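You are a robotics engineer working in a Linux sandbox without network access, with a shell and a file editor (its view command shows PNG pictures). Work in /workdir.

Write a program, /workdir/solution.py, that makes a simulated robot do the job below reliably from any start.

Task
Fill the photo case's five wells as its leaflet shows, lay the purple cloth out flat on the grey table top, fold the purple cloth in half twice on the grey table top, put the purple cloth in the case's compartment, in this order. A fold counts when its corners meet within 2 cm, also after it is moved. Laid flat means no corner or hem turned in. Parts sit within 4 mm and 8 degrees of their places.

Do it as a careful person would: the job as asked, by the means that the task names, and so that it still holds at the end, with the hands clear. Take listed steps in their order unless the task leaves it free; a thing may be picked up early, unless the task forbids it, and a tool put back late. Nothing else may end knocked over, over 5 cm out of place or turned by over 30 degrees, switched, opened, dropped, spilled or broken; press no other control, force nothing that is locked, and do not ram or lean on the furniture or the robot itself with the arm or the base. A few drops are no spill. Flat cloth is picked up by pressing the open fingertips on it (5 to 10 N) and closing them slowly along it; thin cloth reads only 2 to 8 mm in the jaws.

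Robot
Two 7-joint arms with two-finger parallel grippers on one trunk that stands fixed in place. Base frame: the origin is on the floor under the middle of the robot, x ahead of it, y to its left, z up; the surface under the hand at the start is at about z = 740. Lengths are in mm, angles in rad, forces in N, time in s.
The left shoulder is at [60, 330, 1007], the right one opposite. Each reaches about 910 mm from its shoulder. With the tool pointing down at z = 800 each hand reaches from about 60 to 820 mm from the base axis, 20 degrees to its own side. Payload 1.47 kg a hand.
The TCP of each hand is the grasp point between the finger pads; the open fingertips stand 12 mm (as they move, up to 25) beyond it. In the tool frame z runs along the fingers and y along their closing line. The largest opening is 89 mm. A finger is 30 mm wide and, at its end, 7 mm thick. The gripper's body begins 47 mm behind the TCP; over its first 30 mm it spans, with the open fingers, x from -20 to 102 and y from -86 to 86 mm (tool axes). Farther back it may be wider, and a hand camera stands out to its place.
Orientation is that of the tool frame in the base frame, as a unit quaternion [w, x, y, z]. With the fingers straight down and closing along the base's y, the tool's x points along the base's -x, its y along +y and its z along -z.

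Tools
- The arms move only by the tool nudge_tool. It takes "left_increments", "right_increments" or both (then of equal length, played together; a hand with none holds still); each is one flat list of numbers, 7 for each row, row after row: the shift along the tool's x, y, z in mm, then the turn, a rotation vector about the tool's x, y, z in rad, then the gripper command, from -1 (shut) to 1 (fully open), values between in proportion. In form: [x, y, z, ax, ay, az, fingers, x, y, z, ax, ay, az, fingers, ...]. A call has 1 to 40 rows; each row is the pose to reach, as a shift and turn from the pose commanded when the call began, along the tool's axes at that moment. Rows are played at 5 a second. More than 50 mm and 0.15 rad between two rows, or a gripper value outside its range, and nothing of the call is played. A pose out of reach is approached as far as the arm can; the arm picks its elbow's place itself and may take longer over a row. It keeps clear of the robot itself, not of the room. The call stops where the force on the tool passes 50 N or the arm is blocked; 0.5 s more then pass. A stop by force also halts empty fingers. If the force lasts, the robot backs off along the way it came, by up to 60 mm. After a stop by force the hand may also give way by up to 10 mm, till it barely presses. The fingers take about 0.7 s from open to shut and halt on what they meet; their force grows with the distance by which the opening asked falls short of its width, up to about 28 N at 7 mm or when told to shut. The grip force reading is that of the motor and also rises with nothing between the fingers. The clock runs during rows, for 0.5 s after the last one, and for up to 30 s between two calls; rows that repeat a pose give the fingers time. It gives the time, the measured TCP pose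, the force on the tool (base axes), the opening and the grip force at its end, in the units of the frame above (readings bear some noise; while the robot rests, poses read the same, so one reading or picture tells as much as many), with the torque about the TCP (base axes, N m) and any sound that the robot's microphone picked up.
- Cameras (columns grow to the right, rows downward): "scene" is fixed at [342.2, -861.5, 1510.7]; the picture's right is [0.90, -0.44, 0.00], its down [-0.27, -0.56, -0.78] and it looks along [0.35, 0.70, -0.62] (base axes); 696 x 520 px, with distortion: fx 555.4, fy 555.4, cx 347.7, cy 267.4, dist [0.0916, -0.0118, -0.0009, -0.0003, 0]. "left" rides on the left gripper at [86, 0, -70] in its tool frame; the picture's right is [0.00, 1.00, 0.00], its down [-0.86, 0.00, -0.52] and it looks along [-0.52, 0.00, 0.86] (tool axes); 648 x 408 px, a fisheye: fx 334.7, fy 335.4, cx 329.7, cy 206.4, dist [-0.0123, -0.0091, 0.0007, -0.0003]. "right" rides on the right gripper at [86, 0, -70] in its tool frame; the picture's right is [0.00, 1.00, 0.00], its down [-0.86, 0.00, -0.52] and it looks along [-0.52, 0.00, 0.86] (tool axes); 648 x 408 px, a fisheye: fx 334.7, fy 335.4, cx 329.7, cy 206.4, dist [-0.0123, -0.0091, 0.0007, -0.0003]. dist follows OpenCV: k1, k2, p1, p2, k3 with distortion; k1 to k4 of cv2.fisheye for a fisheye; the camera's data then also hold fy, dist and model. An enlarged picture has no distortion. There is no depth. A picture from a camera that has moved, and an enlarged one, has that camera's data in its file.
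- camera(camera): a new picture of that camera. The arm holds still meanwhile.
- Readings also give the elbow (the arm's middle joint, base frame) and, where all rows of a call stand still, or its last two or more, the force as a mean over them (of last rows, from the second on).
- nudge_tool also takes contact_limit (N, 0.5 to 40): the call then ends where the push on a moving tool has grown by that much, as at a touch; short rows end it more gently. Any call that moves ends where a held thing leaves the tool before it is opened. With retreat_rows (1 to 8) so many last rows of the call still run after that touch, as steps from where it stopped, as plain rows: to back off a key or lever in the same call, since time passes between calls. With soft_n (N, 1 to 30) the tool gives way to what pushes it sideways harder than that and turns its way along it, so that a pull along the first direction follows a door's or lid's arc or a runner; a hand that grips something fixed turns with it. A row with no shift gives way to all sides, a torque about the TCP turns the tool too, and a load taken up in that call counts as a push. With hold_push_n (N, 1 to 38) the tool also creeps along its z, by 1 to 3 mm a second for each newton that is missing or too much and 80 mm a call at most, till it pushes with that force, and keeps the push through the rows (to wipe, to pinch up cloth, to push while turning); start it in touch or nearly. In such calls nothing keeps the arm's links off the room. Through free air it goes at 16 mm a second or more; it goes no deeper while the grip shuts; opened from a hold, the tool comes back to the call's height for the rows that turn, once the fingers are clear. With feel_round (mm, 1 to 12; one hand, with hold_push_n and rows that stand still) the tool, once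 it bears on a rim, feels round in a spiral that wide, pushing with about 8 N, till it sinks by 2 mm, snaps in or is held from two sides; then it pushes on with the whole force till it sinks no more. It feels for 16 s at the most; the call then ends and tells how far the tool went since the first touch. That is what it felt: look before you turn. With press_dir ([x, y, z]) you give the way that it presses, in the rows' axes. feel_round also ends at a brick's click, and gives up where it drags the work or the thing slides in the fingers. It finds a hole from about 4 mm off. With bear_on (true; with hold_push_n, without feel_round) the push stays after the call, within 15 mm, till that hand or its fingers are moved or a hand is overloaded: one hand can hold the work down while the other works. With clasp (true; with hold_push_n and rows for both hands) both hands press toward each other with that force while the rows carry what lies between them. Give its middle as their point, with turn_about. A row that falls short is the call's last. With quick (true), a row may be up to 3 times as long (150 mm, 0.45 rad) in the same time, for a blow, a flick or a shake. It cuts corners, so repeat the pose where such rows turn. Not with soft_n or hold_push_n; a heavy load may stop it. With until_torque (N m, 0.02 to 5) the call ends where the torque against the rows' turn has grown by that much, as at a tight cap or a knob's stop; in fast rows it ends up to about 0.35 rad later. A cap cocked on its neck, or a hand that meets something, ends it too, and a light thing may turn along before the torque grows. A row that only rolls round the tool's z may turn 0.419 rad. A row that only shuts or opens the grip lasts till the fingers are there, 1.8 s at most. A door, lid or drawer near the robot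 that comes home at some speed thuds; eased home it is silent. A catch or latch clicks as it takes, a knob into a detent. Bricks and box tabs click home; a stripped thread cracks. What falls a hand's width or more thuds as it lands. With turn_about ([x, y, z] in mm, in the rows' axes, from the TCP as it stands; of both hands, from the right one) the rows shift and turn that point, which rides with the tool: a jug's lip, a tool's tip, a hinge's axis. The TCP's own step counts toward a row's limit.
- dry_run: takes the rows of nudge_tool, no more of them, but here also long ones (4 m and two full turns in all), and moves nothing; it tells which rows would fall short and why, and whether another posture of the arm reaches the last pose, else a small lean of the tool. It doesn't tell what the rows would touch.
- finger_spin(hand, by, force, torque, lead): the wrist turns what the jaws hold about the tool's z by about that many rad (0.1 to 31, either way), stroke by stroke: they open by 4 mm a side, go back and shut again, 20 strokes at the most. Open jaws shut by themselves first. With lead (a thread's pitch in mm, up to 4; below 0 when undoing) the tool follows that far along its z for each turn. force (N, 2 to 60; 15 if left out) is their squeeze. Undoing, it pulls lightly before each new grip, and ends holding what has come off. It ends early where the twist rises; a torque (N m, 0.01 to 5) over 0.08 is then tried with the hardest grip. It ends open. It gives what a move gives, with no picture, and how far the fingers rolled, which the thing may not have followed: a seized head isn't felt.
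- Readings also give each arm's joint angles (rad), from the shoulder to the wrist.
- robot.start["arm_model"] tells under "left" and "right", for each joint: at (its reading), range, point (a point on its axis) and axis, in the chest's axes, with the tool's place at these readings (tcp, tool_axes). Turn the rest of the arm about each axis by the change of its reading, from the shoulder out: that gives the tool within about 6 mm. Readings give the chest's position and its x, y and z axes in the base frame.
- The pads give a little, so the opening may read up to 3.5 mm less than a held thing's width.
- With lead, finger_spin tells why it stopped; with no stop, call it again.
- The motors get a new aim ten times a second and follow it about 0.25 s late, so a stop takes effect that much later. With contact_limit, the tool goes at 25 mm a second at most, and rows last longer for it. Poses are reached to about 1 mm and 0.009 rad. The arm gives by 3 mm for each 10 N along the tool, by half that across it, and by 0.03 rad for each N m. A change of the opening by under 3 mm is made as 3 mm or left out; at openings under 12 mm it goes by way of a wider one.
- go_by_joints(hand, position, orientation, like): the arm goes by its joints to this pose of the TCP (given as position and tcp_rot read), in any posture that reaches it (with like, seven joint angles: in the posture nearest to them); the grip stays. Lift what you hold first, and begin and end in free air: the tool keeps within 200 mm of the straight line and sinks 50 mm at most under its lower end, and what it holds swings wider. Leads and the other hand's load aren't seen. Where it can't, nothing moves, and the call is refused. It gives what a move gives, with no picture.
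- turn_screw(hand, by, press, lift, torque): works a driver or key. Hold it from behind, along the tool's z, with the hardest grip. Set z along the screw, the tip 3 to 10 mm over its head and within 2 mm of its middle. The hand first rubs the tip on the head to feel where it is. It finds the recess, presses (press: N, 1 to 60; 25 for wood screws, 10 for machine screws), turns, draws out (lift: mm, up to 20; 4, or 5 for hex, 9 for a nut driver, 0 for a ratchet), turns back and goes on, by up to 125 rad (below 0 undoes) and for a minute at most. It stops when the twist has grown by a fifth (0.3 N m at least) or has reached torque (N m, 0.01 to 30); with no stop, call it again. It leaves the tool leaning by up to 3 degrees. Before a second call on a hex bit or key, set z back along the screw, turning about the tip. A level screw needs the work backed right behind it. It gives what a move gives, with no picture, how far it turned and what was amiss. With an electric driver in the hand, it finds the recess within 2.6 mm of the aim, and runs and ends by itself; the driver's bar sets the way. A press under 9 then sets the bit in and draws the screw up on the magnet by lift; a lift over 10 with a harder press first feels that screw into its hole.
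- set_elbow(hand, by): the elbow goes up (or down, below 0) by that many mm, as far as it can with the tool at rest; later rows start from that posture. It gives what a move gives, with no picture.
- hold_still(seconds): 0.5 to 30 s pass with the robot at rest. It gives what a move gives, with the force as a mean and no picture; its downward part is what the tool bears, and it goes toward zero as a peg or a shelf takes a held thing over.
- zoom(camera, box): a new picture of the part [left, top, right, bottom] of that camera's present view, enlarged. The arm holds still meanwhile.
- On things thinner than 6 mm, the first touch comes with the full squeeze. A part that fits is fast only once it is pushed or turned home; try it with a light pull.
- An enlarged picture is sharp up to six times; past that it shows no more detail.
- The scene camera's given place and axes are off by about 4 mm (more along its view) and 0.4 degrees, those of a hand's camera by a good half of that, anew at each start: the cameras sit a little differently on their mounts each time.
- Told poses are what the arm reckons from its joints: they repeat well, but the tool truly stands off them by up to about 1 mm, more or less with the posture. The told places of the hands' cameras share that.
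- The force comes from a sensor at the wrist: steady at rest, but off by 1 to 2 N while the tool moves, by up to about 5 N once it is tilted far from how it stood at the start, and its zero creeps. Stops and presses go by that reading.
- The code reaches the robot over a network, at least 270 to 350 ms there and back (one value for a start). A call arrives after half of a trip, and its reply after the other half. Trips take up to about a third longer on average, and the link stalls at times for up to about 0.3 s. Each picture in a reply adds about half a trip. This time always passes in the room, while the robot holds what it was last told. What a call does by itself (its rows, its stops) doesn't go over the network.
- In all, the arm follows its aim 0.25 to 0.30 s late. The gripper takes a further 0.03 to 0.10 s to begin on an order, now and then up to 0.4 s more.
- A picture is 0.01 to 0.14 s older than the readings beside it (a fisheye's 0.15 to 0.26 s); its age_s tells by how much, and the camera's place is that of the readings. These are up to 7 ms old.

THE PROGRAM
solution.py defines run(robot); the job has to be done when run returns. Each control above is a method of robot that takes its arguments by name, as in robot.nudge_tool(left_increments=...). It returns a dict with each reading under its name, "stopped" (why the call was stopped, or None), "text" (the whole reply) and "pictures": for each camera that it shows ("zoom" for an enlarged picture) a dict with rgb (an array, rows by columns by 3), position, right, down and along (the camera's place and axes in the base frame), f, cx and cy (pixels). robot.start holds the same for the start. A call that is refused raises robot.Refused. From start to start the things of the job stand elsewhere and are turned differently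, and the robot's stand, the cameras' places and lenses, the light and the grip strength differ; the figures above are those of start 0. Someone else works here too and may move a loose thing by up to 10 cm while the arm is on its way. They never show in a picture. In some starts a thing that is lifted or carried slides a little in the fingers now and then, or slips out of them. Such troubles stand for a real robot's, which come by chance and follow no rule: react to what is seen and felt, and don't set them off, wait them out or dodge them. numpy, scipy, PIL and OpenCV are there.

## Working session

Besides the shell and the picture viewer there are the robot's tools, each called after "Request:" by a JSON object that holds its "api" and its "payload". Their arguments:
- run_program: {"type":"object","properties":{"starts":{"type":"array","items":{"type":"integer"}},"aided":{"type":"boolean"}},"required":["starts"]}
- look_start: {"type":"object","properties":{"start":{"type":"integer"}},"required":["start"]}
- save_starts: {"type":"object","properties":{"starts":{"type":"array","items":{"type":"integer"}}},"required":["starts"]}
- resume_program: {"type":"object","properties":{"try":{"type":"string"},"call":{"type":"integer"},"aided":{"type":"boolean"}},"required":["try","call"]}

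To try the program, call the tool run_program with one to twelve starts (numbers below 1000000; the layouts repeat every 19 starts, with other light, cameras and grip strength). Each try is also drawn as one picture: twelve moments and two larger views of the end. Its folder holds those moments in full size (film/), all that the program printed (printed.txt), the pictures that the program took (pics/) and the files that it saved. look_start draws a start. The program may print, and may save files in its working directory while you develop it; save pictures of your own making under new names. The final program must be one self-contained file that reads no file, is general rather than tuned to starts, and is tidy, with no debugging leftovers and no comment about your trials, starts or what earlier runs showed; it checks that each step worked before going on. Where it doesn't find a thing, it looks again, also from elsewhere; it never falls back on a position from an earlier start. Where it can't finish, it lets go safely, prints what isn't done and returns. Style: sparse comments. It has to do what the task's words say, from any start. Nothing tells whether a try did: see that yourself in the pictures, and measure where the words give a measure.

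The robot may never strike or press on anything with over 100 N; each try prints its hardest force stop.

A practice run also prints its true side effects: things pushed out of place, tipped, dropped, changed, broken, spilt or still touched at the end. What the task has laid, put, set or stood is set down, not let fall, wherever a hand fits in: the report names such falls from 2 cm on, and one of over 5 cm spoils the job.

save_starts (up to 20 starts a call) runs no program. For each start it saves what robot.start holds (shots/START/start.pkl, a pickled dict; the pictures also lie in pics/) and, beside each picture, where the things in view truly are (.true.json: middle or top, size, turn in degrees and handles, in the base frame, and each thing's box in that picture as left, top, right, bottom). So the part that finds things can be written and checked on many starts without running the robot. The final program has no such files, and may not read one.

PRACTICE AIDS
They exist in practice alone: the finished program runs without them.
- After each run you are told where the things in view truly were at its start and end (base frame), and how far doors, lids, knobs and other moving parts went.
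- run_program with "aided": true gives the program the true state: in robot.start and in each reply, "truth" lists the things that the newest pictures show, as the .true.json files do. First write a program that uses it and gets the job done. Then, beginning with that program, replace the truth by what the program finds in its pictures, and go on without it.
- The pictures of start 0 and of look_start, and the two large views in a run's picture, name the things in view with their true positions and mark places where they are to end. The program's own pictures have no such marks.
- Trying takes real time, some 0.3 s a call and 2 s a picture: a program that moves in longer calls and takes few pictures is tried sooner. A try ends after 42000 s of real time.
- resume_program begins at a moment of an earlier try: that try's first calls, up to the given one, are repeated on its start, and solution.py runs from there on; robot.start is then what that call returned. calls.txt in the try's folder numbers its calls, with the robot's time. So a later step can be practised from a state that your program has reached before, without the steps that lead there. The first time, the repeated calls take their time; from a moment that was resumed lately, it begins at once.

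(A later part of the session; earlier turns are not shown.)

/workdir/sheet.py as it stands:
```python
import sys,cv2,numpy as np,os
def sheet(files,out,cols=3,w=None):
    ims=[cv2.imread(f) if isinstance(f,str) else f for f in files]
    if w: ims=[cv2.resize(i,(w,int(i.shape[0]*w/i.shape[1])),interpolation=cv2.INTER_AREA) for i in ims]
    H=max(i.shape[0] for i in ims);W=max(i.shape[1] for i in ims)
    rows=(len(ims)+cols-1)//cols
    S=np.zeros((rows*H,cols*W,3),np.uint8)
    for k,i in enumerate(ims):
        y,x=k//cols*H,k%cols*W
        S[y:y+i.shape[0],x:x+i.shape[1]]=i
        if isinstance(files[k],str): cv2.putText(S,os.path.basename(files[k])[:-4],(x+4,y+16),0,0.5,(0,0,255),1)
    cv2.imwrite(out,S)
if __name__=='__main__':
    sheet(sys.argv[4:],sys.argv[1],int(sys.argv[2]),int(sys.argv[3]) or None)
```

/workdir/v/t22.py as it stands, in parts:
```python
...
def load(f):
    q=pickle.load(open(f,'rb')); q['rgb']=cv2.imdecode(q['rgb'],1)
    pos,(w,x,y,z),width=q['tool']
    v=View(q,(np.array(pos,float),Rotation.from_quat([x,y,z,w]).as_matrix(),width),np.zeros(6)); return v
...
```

Request:
{"api": "run_program", "payload": {"starts": [260,261,262,263,264,265,267,268,269,270,271,272]}}

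```text
start 260: the program ran to its end; ended at 788 s after 335 calls; force stops 0; side effects: none; picture: runs/085_start260/film.png
truly, at the start (base frame, mm): orange photo case middle [437.0, -180.0, 753.0], turned -95.0 degrees; puck light middle [522.0, -393.0, 765.0], turned -111.0 degrees; macro lens middle [273.0, -375.0, 768.0], turned -90.0 degrees; ball head middle [337.0, -375.0, 777.0], turned -90.0 degrees; putty pot middle [448.0, -403.0, 767.0], turned -139.0 degrees; lens spray middle [362.0, -307.0, 762.0], turned -140.0 degrees; purple cloth middle [389.0, 92.0, 757.0], its own corners [[389.0, 211.0, 741.0], [443.0, 95.0, 741.0], [311.0, -6.0, 789.0], [334.0, 15.0, 753.0]], 22% lying open; grey table top top [599.0, -10.0, 740.0], turned 90.0 degrees; case's compartment top [493.0, -184.0, 745.0], turned -95.0 degrees; narrow plywood board middle [405.0, -375.0, 744.0], turned -90.0 degrees
truly, at the end (base frame, mm): orange photo case middle [437.0, -180.0, 753.0], turned -95.0 degrees; puck light middle [335.0, -104.0, 768.0], turned -51.0 degrees; macro lens middle [304.0, -168.0, 771.0], turned -30.0 degrees; ball head middle [362.0, -182.0, 780.0], turned -60.0 degrees; putty pot middle [296.0, -239.0, 770.0], turned -110.0 degrees; lens spray middle [356.0, -244.0, 783.0], turned -83.0 degrees; purple cloth middle [488.0, -182.0, 747.0], its own corners [[572.0, -108.0, 746.0], [575.0, -105.0, 747.0], [576.0, -104.0, 748.0], [573.0, -110.0, 749.0]], 26% lying open; grey table top top [599.0, -10.0, 740.0], turned 90.0 degrees; case's compartment top [493.0, -185.0, 745.0], turned -95.0 degrees; narrow plywood board middle [405.0, -375.0, 744.0], turned -90.0 degrees; cross coupler middle [545.0, -535.0, 753.0],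 turned -45.0 degrees; teal gear motor middle [545.0, -636.0, 758.0], turned -90.0 degrees; nylon spacer middle [640.0, -530.0, 758.0], turned -90.0 degrees; nylon spacer middle [640.0, -560.0, 758.0], turned -90.0 degrees; brass thumb nut middle [640.0, -590.0, 754.0], turned -90.0 degrees; pin rack middle [640.0, -575.0, 747.0], turned -90.0 degrees
Done: the wells are filled and the cloth lies folded in the compartment.

start 261: the program ran to its end; ended at 788 s after 313 calls; force stops 0; side effects: none; picture: runs/085_start261/film.png
truly, at the start (base frame, mm): orange photo case middle [416.0, -238.0, 753.0], turned -91.0 degrees; puck light middle [525.0, -450.0, 765.0], turned -90.0 degrees; macro lens middle [273.0, -425.0, 768.0], turned -90.0 degrees; ball head middle [337.0, -425.0, 777.0], turned -90.0 degrees; putty pot middle [462.0, -397.0, 767.0], turned 8.0 degrees; lens spray middle [392.0, -425.0, 780.0], turned -90.0 degrees; purple cloth middle [358.0, 99.0, 761.0], its own corners [[374.0, 207.0, 741.0], [427.0, 87.0, 741.0], [259.0, -32.0, 764.0], [297.0, 83.0, 741.0]], 22% lying open; grey table top top [599.0, -60.0, 740.0], turned 90.0 degrees; case's compartment top [472.0, -239.0, 745.0], turned -91.0 degrees; narrow plywood board middle [405.0, -425.0, 744.0], turned -90.0 degrees; cross coupler middle [545.0, -585.0, 753.0], turned -45.0 degrees; nylon spacer middle [640.0, -580.0, 758.0], turned -90.0 degrees; nylon spacer middle [640.0, -610.0, 758.0], turned -90.0 degrees; roller post middle [715.0, -558.0, 760.0], turned -90.0 degrees; pin rack middle [640.0, -625.0, 747.0], turned -90.0 degrees; brass thumb nut middle [640.0, -640.0, 754.0], turned -90.0 degrees
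truly, at the end (base frame, mm): orange photo case middle [418.0, -240.0, 753.0], turned -91.0 degrees; puck light middle [312.0, -170.0, 768.0], turned -31.0 degrees; macro lens middle [284.0, -237.0, 771.0], turned -45.0 degrees; ball head middle [342.0, -246.0, 780.0], turned -61.0 degrees; putty pot middle [281.0, -306.0, 770.0], turned -143.0 degrees; lens spray middle [340.0, -308.0, 783.0], turned -61.0 degrees; purple cloth middle [469.0, -237.0, 747.0], its own corners [[389.0, -153.0, 752.0], [391.0, -154.0, 749.0], [390.0, -155.0, 746.0], [395.0, -159.0, 752.0]], 26% lying open; grey table top top [599.0, -60.0, 740.0], turned 90.0 degrees; case's compartment top [474.0, -242.0, 745.0], turned -91.0 degrees; narrow plywood board middle [405.0, -425.0, 744.0], turned -90.0 degrees; cross coupler middle [545.0, -585.0, 753.0], turned -45.0 degrees; nylon spacer middle [640.0, -580.0, 758.0], turned -90.0 degrees; teal gear motor middle [545.0, -686.0, 758.0], turned -90.0 degrees; nylon spacer middle [640.0, -610.0, 758.0], turned -90.0 degrees; brass thumb nut middle [640.0, -640.0, 754.0], turned -90.0 degrees; pin rack middle [640.0, -625.0, 747.0], turned -90.0 degrees
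Done: the wells are filled and the cloth lies folded in the compartment.

start 262: the program ran to its end; ended at 2156 s after 735 calls; force stops 0; side effects: none; picture: runs/085_start262/film.png
truly, at the start (base frame, mm): orange photo case middle [464.0, -128.0, 753.0], turned 73.0 degrees; puck light middle [508.0, -393.0, 765.0], turned 83.0 degrees; macro lens middle [275.0, -355.0, 768.0], turned -94.0 degrees; ball head middle [339.0, -359.0, 777.0], turned -94.0 degrees; putty pot middle [435.0, -331.0, 767.0], turned 94.0 degrees; lens spray middle [400.0, -385.0, 780.0], turned -83.0 degrees; purple cloth middle [334.0, 171.0, 757.0], its own corners [[360.0, 288.0, 741.0], [392.0, 157.0, 740.0], [214.0, 107.0, 767.0], [235.0, 119.0, 741.0]], 27% lying open; grey table top top [599.0, -10.0, 740.0], turned 90.0 degrees; case's compartment top [411.0, -112.0, 745.0], turned 73.0 degrees; narrow plywood board middle [406.0, -364.0, 744.0], turned -94.0 degrees; cross coupler middle [545.0, -535.0, 753.0], turned -45.0 degrees; nylon spacer middle [640.0, -530.0, 758.0], turned -90.0 degrees; nylon spacer middle [640.0, -560.0, 758.0], turned -90.0 degrees; roller post middle [715.0, -508.0, 760.0], turned -90.0 degrees; photo kit leaflet middle [836.0, -81.0, 873.0], turned -76.0 degrees; pin rack middle [640.0, -575.0, 747.0], turned -90.0 degrees
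truly, at the end (base frame, mm): orange photo case middle [464.0, -128.0, 753.0], turned 73.0 degrees; puck light middle [548.0, -226.0, 768.0], turned 97.0 degrees; macro lens middle [593.0, -167.0, 771.0], turned -64.0 degrees; ball head middle [541.0, -143.0, 780.0], turned -110.0 degrees; putty pot middle [615.0, -102.0, 770.0], turned 138.0 degrees; lens spray middle [558.0, -83.0, 783.0], turned -42.0 degrees; purple cloth middle [386.0, 167.0, 743.0], its own corners [[272.0, 382.0, 745.0], [216.0, 86.0, 741.0], [504.0, -28.0, 772.0], [579.0, 267.0, 755.0]], 90% lying open; grey table top top [599.0, -10.0, 740.0], turned 90.0 degrees; case's compartment top [411.0, -112.0, 745.0], turned 73.0 degrees; narrow plywood board middle [406.0, -364.0, 744.0], turned -94.0 degrees; cross coupler middle [545.0, -535.0, 753.0], turned -45.0 degrees; teal gear motor middle [545.0, -636.0, 758.0], turned -90.0 degrees; nylon spacer middle [640.0, -530.0, 758.0], turned -90.0 degrees; nylon spacer middle [640.0, -560.0, 758.0], turned -90.0 degrees; brass thumb nut middle [640.0, -590.0, 754.0], turned -90.0 degrees; pin rack middle [640.0, -575.0, 747.0], turned -90.0 degrees
Stopped: the cloth would not lie flat. Not done: lay the cloth flat, fold the cloth, fold the cloth again, put the cloth in the compartment.

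start 263: the program ran to its end; ended at 1010 s after 431 calls; force stops 0; side effects: none; picture: runs/085_start263/film.png
truly, at the start (base frame, mm): orange photo case middle [555.0, -127.0, 753.0], turned -6.0 degrees; puck light middle [572.0, -394.0, 765.0], turned -95.0 degrees; macro lens middle [323.0, -372.0, 768.0], turned -95.0 degrees; ball head middle [379.0, -342.0, 777.0], turned -60.0 degrees; putty pot middle [498.0, -388.0, 767.0], turned -95.0 degrees; lens spray middle [432.0, -392.0, 780.0], turned -73.0 degrees; purple cloth middle [402.0, 188.0, 758.0], its own corners [[429.0, 295.0, 741.0], [469.0, 169.0, 742.0], [283.0, 91.0, 741.0], [383.0, 119.0, 768.0]], 21% lying open; grey table top top [649.0, -10.0, 740.0], turned 90.0 degrees; case's compartment top [561.0, -72.0, 745.0], turned -6.0 degrees; narrow plywood board middle [455.0, -384.0, 744.0], turned -95.0 degrees
truly, at the end (base frame, mm): orange photo case middle [555.0, -127.0, 753.0], turned -6.0 degrees; puck light middle [476.0, -228.0, 768.0], turned -65.0 degrees; macro lens middle [542.0, -261.0, 771.0], turned -109.0 degrees; ball head middle [556.0, -202.0, 780.0], turned -15.0 degrees; putty pot middle [609.0, -269.0, 770.0], turned -92.0 degrees; lens spray middle [616.0, -210.0, 783.0], turned 6.0 degrees; purple cloth middle [560.0, -70.0, 747.0], its own corners [[491.0, 20.0, 748.0], [488.0, 21.0, 746.0], [487.0, 19.0, 746.0], [493.0, 17.0, 749.0]], 26% lying open; grey table top top [649.0, -10.0, 740.0], turned 90.0 degrees; case's compartment top [561.0, -71.0, 745.0], turned -6.0 degrees; narrow plywood board middle [455.0, -384.0, 744.0], turned -95.0 degrees; cross coupler middle [595.0, -535.0, 753.0], turned -45.0 degrees; teal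 gear motor middle [595.0, -636.0, 758.0], turned -90.0 degrees; nylon spacer middle [690.0, -530.0, 758.0], turned -90.0 degrees; nylon spacer middle [690.0, -560.0, 758.0], turned -90.0 degrees
Done: the wells are filled and the cloth lies folded in the compartment.

start 264: the program ran to its end; ended at 256 s after 137 calls; force stops 0; side effects: none; picture: runs/085_start264/film.png
truly, at the start (base frame, mm): orange photo case middle [557.0, -100.0, 753.0], turned -78.0 degrees; puck light middle [578.0, -294.0, 765.0], turned 83.0 degrees; macro lens middle [323.0, -325.0, 768.0], turned -90.0 degrees; ball head middle [387.0, -325.0, 777.0], turned -90.0 degrees; putty pot middle [442.0, -264.0, 756.0], turned -174.0 degrees; lens spray middle [472.0, -341.0, 780.0], turned -49.0 degrees; purple cloth middle [453.0, 97.0, 759.0], its own corners [[447.0, 213.0, 741.0], [514.0, 94.0, 742.0], [367.0, -1.0, 741.0], [404.0, 4.0, 796.0]], 22% lying open; grey table top top [648.0, 40.0, 740.0], turned 90.0 degrees; case's compartment top [612.0, -88.0, 745.0], turned -78.0 degrees; narrow plywood board middle [455.0, -325.0, 744.0], turned -90.0 degrees
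truly, at the end (base frame, mm): orange photo case middle [557.0, -100.0, 753.0], turned -78.0 degrees; puck light middle [437.0, -56.0, 768.0], turned 127.0 degrees; macro lens middle [427.0, -129.0, 771.0], turned -104.0 degrees; ball head middle [486.0, -124.0, 780.0], turned -75.0 degrees; putty pot middle [742.0, -381.0, 758.0], turned -45.0 degrees; lens spray middle [472.0, -341.0, 780.0], turned -49.0 degrees; purple cloth middle [452.0, 97.0, 759.0], its own corners [[447.0, 213.0, 741.0], [514.0, 94.0, 742.0], [366.0, 0.0, 741.0], [397.0, 3.0, 794.0]], 22% lying open; grey table top top [648.0, 40.0, 740.0], turned 90.0 degrees; case's compartment top [612.0, -88.0, 745.0], turned -78.0 degrees; narrow plywood board middle [455.0, -325.0, 744.0], turned -90.0 degrees; cross coupler middle [595.0, -485.0, 753.0], turned -45.0 degrees; teal gear motor middle [595.0, -586.0, 758.0], turned -90.0 degrees; nylon spacer middle [690.0, -480.0, 758.0], turned -90.0 degrees; nylon spacer middle [690.0, -510.0, 758.0], turned -90.0 degrees; brass thumb nut middle [690.0, -540.0, 754.0], turned -90.0 degrees; pin rack middle [690.0, -525.0, 747.0], turned -90.0 degrees
Stopped: the putty pot was not found. Not done: fill the wells, lay the cloth flat, fold the cloth, fold the cloth again, put the cloth in the compartment.

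start 265: the program ran to its end; ended at 2681 s after 924 calls; force stops 0; side effects: none; picture: runs/085_start265/film.png
truly, at the start (base frame, mm): orange photo case middle [560.0, -205.0, 753.0], turned -80.0 degrees; puck light middle [673.0, -425.0, 765.0], turned -90.0 degrees; macro lens middle [423.0, -425.0, 768.0], turned -90.0 degrees; ball head middle [503.0, -445.0, 777.0], turned -176.0 degrees; putty pot middle [599.0, -436.0, 767.0], turned -134.0 degrees; lens spray middle [525.0, -399.0, 780.0], turned -179.0 degrees; purple cloth middle [487.0, 62.0, 758.0], its own corners [[499.0, 198.0, 741.0], [534.0, 68.0, 741.0], [380.0, 5.0, 761.0], [390.0, 9.0, 741.0]], 23% lying open; grey table top top [749.0, -60.0, 740.0], turned 90.0 degrees; case's compartment top [616.0, -196.0, 745.0], turned -80.0 degrees; narrow plywood board middle [555.0, -425.0, 744.0], turned -90.0 degrees
truly, at the end (base frame, mm): orange photo case middle [561.0, -206.0, 753.0], turned -80.0 degrees; puck light middle [442.0, -157.0, 768.0], turned -45.0 degrees; macro lens middle [430.0, -228.0, 771.0], turned -60.0 degrees; ball head middle [488.0, -226.0, 780.0], turned -176.0 degrees; putty pot middle [440.0, -298.0, 770.0], turned -119.0 degrees; lens spray middle [498.0, -287.0, 783.0], turned -163.0 degrees; purple cloth middle [608.0, -194.0, 748.0], its own corners [[514.0, -132.0, 746.0], [525.0, -131.0, 750.0], [512.0, -125.0, 751.0], [510.0, -129.0, 746.0]], 26% lying open; grey table top top [749.0, -60.0, 740.0], turned 90.0 degrees; case's compartment top [616.0, -196.0, 745.0], turned -80.0 degrees; narrow plywood board middle [555.0, -425.0, 744.0], turned -90.0 degrees
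Done: the wells are filled and the cloth lies folded in the compartment.

start 267: the program ran to its end; ended at 723 s after 305 calls; force stops 0; side effects: none; picture: runs/085_start267/film.png
truly, at the start (base frame, mm): orange photo case middle [572.0, -289.0, 753.0], turned -99.0 degrees; puck light middle [625.0, -537.0, 765.0], turned -96.0 degrees; macro lens middle [376.0, -512.0, 768.0], turned -96.0 degrees; ball head middle [439.0, -518.0, 777.0], turned -96.0 degrees; putty pot middle [551.0, -530.0, 767.0], turned -96.0 degrees; lens spray middle [494.0, -524.0, 780.0], turned -96.0 degrees; purple cloth middle [436.0, -91.0, 761.0], its own corners [[423.0, 28.0, 741.0], [506.0, -63.0, 741.0], [377.0, -218.0, 740.0], [378.0, -183.0, 752.0]], 22% lying open; grey table top top [699.0, -160.0, 740.0], turned 90.0 degrees; case's compartment top [627.0, -297.0, 745.0], turned -99.0 degrees; narrow plywood board middle [507.0, -525.0, 744.0], turned -96.0 degrees
truly, at the end (base frame, mm): orange photo case middle [572.0, -290.0, 753.0], turned -99.0 degrees; puck light middle [475.0, -206.0, 768.0], turned -66.0 degrees; macro lens middle [440.0, -268.0, 771.0], turned -50.0 degrees; ball head middle [496.0, -286.0, 780.0], turned -81.0 degrees; putty pot middle [429.0, -339.0, 770.0], turned -81.0 degrees; lens spray middle [487.0, -348.0, 783.0], turned -81.0 degrees; purple cloth middle [624.0, -297.0, 747.0], its own corners [[713.0, -231.0, 754.0], [712.0, -228.0, 746.0], [711.0, -223.0, 746.0], [712.0, -223.0, 755.0]], 27% lying open; grey table top top [699.0, -160.0, 740.0], turned 90.0 degrees; case's compartment top [627.0, -298.0, 745.0], turned -99.0 degrees; narrow plywood board middle [507.0, -525.0, 744.0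], turned -96.0 degrees
Done: the wells are filled and the cloth lies folded in the compartment.

start 268: the program ran to its end; ended at 751 s after 317 calls; force stops 0; side effects: none; picture: runs/085_start268/film.png
truly, at the start (base frame, mm): orange photo case middle [480.0, -259.0, 753.0], turned -80.0 degrees; puck light middle [572.0, -470.0, 765.0], turned -87.0 degrees; macro lens middle [322.0, -484.0, 768.0], turned -87.0 degrees; ball head middle [386.0, -481.0, 777.0], turned -87.0 degrees; putty pot middle [463.0, -485.0, 767.0], turned -143.0 degrees; lens spray middle [414.0, -410.0, 762.0], turned -175.0 degrees; purple cloth middle [369.0, -30.0, 757.0], its own corners [[383.0, 95.0, 741.0], [422.0, -28.0, 741.0], [264.0, -122.0, 757.0], [232.0, -77.0, 723.0]], 29% lying open; grey table top top [649.0, -110.0, 740.0], turned 90.0 degrees; case's compartment top [535.0, -250.0, 745.0], turned -80.0 degrees; narrow plywood board middle [454.0, -477.0, 744.0], turned -87.0 degrees
truly, at the end (base frame, mm): orange photo case middle [480.0, -259.0, 753.0], turned -80.0 degrees; puck light middle [363.0, -210.0, 768.0], turned -42.0 degrees; macro lens middle [349.0, -282.0, 771.0], turned -72.0 degrees; ball head middle [407.0, -279.0, 780.0], turned -57.0 degrees; putty pot middle [359.0, -350.0, 770.0], turned -127.0 degrees; lens spray middle [416.0, -341.0, 783.0], turned 175.0 degrees; purple cloth middle [525.0, -246.0, 747.0], its own corners [[433.0, -182.0, 750.0], [430.0, -180.0, 746.0], [428.0, -182.0, 746.0], [429.0, -182.0, 751.0]], 26% lying open; grey table top top [649.0, -110.0, 740.0], turned 90.0 degrees; case's compartment top [535.0, -250.0, 745.0], turned -80.0 degrees; narrow plywood board middle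 [454.0, -477.0, 744.0], turned -87.0 degrees; cross coupler middle [595.0, -635.0, 753.0], turned -45.0 degrees
Done: the wells are filled and the cloth lies folded in the compartment.

start 269: the program ran to its end; ended at 765 s after 325 calls; force stops 0; side effects: none; picture: runs/085_start269/film.png
truly, at the start (base frame, mm): orange photo case middle [478.0, -64.0, 753.0], turned -26.0 degrees; puck light middle [455.0, -406.0, 765.0], turned -51.0 degrees; macro lens middle [288.0, -347.0, 768.0], turned 82.0 degrees; ball head middle [282.0, -410.0, 777.0], turned 7.0 degrees; putty pot middle [458.0, -302.0, 756.0], turned 6.0 degrees; lens spray middle [357.0, -366.0, 780.0], turned -177.0 degrees; purple cloth middle [359.0, 141.0, 759.0], its own corners [[376.0, 259.0, 741.0], [438.0, 158.0, 741.0], [296.0, 77.0, 762.0], [389.0, 100.0, 791.0]], 22% lying open; grey table top top [599.0, -10.0, 740.0], turned 90.0 degrees; case's compartment top [503.0, -13.0, 745.0], turned -26.0 degrees; narrow plywood board middle [405.0, -375.0, 744.0], turned -90.0 degrees
truly, at the end (base frame, mm): orange photo case middle [475.0, -103.0, 753.0], turned -6.0 degrees; puck light middle [395.0, -203.0, 768.0], turned 14.0 degrees; macro lens middle [458.0, -237.0, 771.0], turned 87.0 degrees; ball head middle [474.0, -179.0, 780.0], turned 12.0 degrees; putty pot middle [528.0, -245.0, 770.0], turned 66.0 degrees; lens spray middle [535.0, -186.0, 783.0], turned -97.0 degrees; purple cloth middle [482.0, -48.0, 747.0], its own corners [[413.0, 37.0, 746.0], [406.0, 38.0, 747.0], [405.0, 42.0, 749.0], [412.0, 41.0, 750.0]], 26% lying open; grey table top top [599.0, -10.0, 740.0], turned 90.0 degrees; case's compartment top [481.0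, -48.0, 745.0], turned -6.0 degrees; narrow plywood board middle [405.0, -375.0, 744.0], turned -90.0 degrees; cross coupler middle [545.0, -535.0, 753.0], turned -45.0 degrees; teal gear motor middle [545.0, -636.0, 758.0], turned -90.0 degrees; nylon spacer middle [640.0, -530.0, 758.0], turned -90.0 degrees; nylon spacer middle [640.0, -560.0, 758.0], turned -90.0 degrees; brass thumb nut middle [640.0, -590.0, 754.0], turned -90.0 degrees; pin rack middle [640.0, -575.0, 747.0], turned -90.0 degrees
Done: the wells are filled and the cloth lies folded in the compartment.

start 270: the program ran to its end; ended at 819 s after 347 calls; force stops 0; side effects: none; picture: runs/085_start270/film.png
truly, at the start (base frame, mm): orange photo case middle [520.0, -154.0, 753.0], turned -93.0 degrees; puck light middle [528.0, -390.0, 765.0], turned -93.0 degrees; macro lens middle [278.0, -377.0, 768.0], turned -93.0 degrees; ball head middle [342.0, -380.0, 777.0], turned -93.0 degrees; putty pot middle [454.0, -386.0, 767.0], turned -93.0 degrees; lens spray middle [378.0, -309.0, 751.0], turned 177.0 degrees; purple cloth middle [398.0, 168.0, 758.0], its own corners [[426.0, 287.0, 741.0], [479.0, 178.0, 741.0], [343.0, 120.0, 761.0], [383.0, 94.0, 757.0]], 23% lying open; grey table top top [599.0, -10.0, 740.0], turned 90.0 degrees; case's compartment top [576.0, -157.0, 745.0], turned -93.0 degrees; narrow plywood board middle [410.0, -384.0, 744.0], turned -93.0 degrees; cross coupler middle [545.0, -535.0, 753.0], turned -45.0 degrees; nylon spacer middle [640.0, -530.0, 758.0], turned -90.0 degrees; roller post middle [715.0, -508.0, 760.0], turned -90.0 degrees; nylon spacer middle [640.0, -560.0, 758.0], turned -90.0 degrees; pin rack middle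 [640.0, -575.0, 747.0], turned -90.0 degrees; brass thumb nut middle [640.0, -590.0, 754.0], turned -90.0 degrees
truly, at the end (base frame, mm): orange photo case middle [520.0, -154.0, 753.0], turned -93.0 degrees; puck light middle [415.0, -81.0, 768.0], turned -48.0 degrees; macro lens middle [387.0, -147.0, 771.0], turned -46.0 degrees; ball head middle [444.0, -158.0, 780.0], turned -63.0 degrees; putty pot middle [382.0, -216.0, 770.0], turned -62.0 degrees; lens spray middle [440.0, -220.0, 783.0], turned 121.0 degrees; purple cloth middle [575.0, -153.0, 747.0], its own corners [[657.0, -77.0, 746.0], [659.0, -73.0, 747.0], [662.0, -72.0, 748.0], [658.0, -78.0, 749.0]], 26% lying open; grey table top top [599.0, -10.0, 740.0], turned 90.0 degrees; case's compartment top [576.0, -157.0, 745.0], turned -93.0 degrees; narrow plywood board middle [410.0, -384.0, 744.0], turned -93.0 degrees; cross coupler middle [545.0, -535.0, 753.0], turned -45.0 degrees; teal gear motor middle [545.0, -636.0, 758.0], turned -90.0 degrees; nylon spacer middle [640.0, -530.0, 758.0], turned -90.0 degrees; nylon spacer middle [640.0, -560.0, 758.0], turned -90.0 degrees; brass thumb nut middle [640.0, -590.0, 754.0], turned -90.0 degrees; pin rack middle [640.0, -575.0, 747.0], turned -90.0 degrees
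Done: the wells are filled and the cloth lies folded in the compartment.

start 271: the program ran to its end; ended at 806 s after 330 calls; force stops 0; side effects: none; picture: runs/085_start271/film.png
truly, at the start (base frame, mm): orange photo case middle [382.0, -108.0, 753.0], turned 10.0 degrees; puck light middle [524.0, -384.0, 765.0], turned -105.0 degrees; macro lens middle [278.0, -398.0, 768.0], turned -89.0 degrees; ball head middle [353.0, -347.0, 777.0], turned 7.0 degrees; putty pot middle [453.0, -371.0, 767.0], turned -89.0 degrees; lens spray middle [396.0, -372.0, 780.0], turned -89.0 degrees; purple cloth middle [376.0, 159.0, 761.0], its own corners [[392.0, 261.0, 741.0], [427.0, 128.0, 741.0], [279.0, 91.0, 769.0], [278.0, 98.0, 741.0]], 24% lying open; grey table top top [599.0, -10.0, 740.0], turned 90.0 degrees; case's compartment top [372.0, -53.0, 745.0], turned 10.0 degrees; narrow plywood board middle [409.0, -372.0, 744.0], turned -89.0 degrees; cross coupler middle [545.0, -535.0, 753.0], turned -45.0 degrees; photo kit leaflet middle [811.0, -215.0, 873.0], turned -98.0 degrees; nylon spacer middle [640.0, -530.0, 758.0], turned -90.0 degrees; nylon spacer middle [640.0, -560.0, 758.0], turned -90.0 degrees; roller post middle [715.0, -508.0, 760.0], turned -90.0 degrees; pin rack middle [640.0, -575.0, 747.0], turned -90.0 degrees
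truly, at the end (base frame, mm): orange photo case middle [386.0, -116.0, 753.0], turned 11.0 degrees; puck light middle [339.0, -234.0, 768.0], turned -74.0 degrees; macro lens middle [412.0, -248.0, 771.0], turned -49.0 degrees; ball head middle [409.0, -189.0, 780.0], turned -39.0 degrees; putty pot middle [479.0, -236.0, 770.0], turned -74.0 degrees; lens spray middle [470.0, -178.0, 783.0], turned -89.0 degrees; purple cloth middle [380.0, -62.0, 747.0], its own corners [[445.0, 28.0, 746.0], [446.0, 33.0, 747.0], [448.0, 28.0, 749.0], [449.0, 27.0, 750.0]], 26% lying open; grey table top top [599.0, -10.0, 740.0], turned 90.0 degrees; case's compartment top [376.0, -60.0, 745.0], turned 11.0 degrees; narrow plywood board middle [409.0, -372.0, 744.0], turned -88.0 degrees; cross coupler middle [545.0, -535.0, 753.0], turned -45.0 degrees; teal gear motor middle [545.0, -636.0, 758.0], turned -90.0 degrees; nylon spacer middle [640.0, -530.0, 758.0], turned -90.0 degrees; nylon spacer middle [640.0, -560.0, 758.0], turned -90.0 degrees; brass thumb nut middle [640.0, -590.0, 754.0], turned -90.0 degrees; pin rack middle [640.0, -575.0, 747.0], turned -90.0 degrees
Done: the wells are filled and the cloth lies folded in the compartment.

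start 272: the program ran to its end; ended at 976 s after 380 calls; force stops 0; side effects: none; picture: runs/085_start272/film.png
truly, at the start (base frame, mm): orange photo case middle [514.0, -195.0, 753.0], turned -104.0 degrees; puck light middle [578.0, -427.0, 765.0], turned -96.0 degrees; macro lens middle [331.0, -426.0, 768.0], turned -14.0 degrees; ball head middle [394.0, -436.0, 777.0], turned -147.0 degrees; putty pot middle [505.0, -419.0, 767.0], turned -96.0 degrees; lens spray middle [450.0, -428.0, 780.0], turned 75.0 degrees; purple cloth middle [400.0, 36.0, 761.0], its own corners [[368.0, 158.0, 741.0], [453.0, 47.0, 741.0], [312.0, -51.0, 745.0], [341.0, -30.0, 741.0]], 25% lying open; grey table top top [649.0, -60.0, 740.0], turned 90.0 degrees; case's compartment top [569.0, -209.0, 745.0], turned -104.0 degrees; narrow plywood board middle [461.0, -414.0, 744.0], turned -96.0 degrees; cross coupler middle [595.0, -585.0, 753.0], turned -45.0 degrees; nylon spacer middle [690.0, -580.0, 758.0], turned -90.0 degrees; nylon spacer middle [690.0, -610.0, 758.0], turned -90.0 degrees; photo kit leaflet middle [851.0, -159.0, 873.0], turned -86.0 degrees; roller post middle [765.0, -558.0, 760.0], turned -90.0 degrees
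truly, at the end (base frame, mm): orange photo case middle [515.0, -197.0, 753.0], turned -104.0 degrees; puck light middle [427.0, -105.0, 768.0], turned -36.0 degrees; macro lens middle [385.0, -164.0, 771.0], turned 0.0 degrees; ball head middle [440.0, -186.0, 780.0], turned -118.0 degrees; putty pot middle [366.0, -232.0, 770.0], turned -52.0 degrees; lens spray middle [425.0, -246.0, 783.0], turned 104.0 degrees; purple cloth middle [569.0, -208.0, 747.0], its own corners [[665.0, -146.0, 746.0], [665.0, -151.0, 748.0], [666.0, -148.0, 746.0], [664.0, -145.0, 746.0]], 27% lying open; grey table top top [649.0, -60.0, 740.0], turned 90.0 degrees; case's compartment top [569.0, -210.0, 745.0], turned -104.0 degrees; narrow plywood board middle [461.0, -414.0, 744.0], turned -96.0 degrees; cross coupler middle [595.0, -585.0, 753.0], turned -45.0 degrees; teal gear motor middle [595.0, -686.0, 758.0], turned -90.0 degrees; nylon spacer middle [690.0, -580.0, 758.0], turned -90.0 degrees
Done: the wells are filled and the cloth lies folded in the compartment.
```

```bash
cd /workdir; cat > v/s264.py <<'E'
import json,glob
from sheet import sheet
key=lambda f:int(f.split('/')[-1].split('_')[0])
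fs=sorted(glob.glob('runs/085_start264/pics/*.png'),key=key)[-24:]
for f in fs:
    d=json.load(open(f[:-4]+'.json'))
    print(f.split('/')[-1],[round(x) for x in d['position']],[round(x,2) for x in d['along']])
sheet(fs,'v/a.png',6,320)
fs=[f for f in sorted(glob.glob('runs/085_start262/pics/*_zoom.png'),key=key) if json.load(open(f[:-4]+'.json'))['position'][2]>1150]
print(len(fs)); sheet(fs[:48],'v/b.png',8,240)
fs=[f for f in sorted(glob.glob('runs/085_start265/pics/*_zoom.png'),key=key) if json.load(open(f[:-4]+'.json'))['position'][2]>1150]
print(len(fs)); sheet(fs[:60],'v/c.png',10,190)
E
./py v/s264.py
```

```text
088_zoom.png [471, -326, 862] [-0.52, -0.0, -0.86]
093_zoom.png [556, -107, 938] [-0.5, -0.13, -0.85]
094_zoom.png [556, -107, 938] [-0.5, -0.13, -0.85]
101_zoom.png [486, -114, 1054] [-0.31, -0.1, -0.94]
104_zoom.png [436, -88, 1054] [0.1, -0.31, -0.95]
106_right.png [550, -180, 1301] [-0.0, -0.13, -0.99]
108_zoom.png [404, -60, 956] [0.15, -0.49, -0.86]
111_zoom.png [486, -85, 958] [-0.42, -0.31, -0.85]
113_zoom.png [545, -83, 966] [-0.42, -0.3, -0.86]
116_zoom.png [544, -169, 965] [-0.42, 0.31, -0.85]
118_zoom.png [484, -327, 944] [-0.31, 0.41, -0.86]
120_zoom.png [512, -245, 943] [-0.5, -0.15, -0.86]
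124_zoom.png [422, -153, 806] [0.13, -0.79, -0.6]
131_zoom.png [667, -300, 918] [0.35, -0.47, -0.81]
139_zoom.png [732, -401, 944] [-0.26, 0.44, -0.86]
142_zoom.png [767, -323, 945] [-0.5, -0.09, -0.86]
145_zoom.png [781, -334, 852] [-0.52, 0.0, -0.85]
148_right.png [486, -159, 1219] [-0.0, -0.28, -0.96]
152_right.png [528, -161, 1218] [-0.28, 0.0, -0.96]
154_right.png [447, -283, 1219] [-0.0, 0.28, -0.96]
159_right.png [548, 41, 1217] [-0.01, -0.28, -0.96]
161_right.png [486, -160, 1218] [-0.0, -0.28, -0.96]
163_right.png [528, -161, 1218] [-0.28, 0.0, -0.96]
165_right.png [446, -282, 1219] [0.0, 0.28, -0.96]
36
52
```

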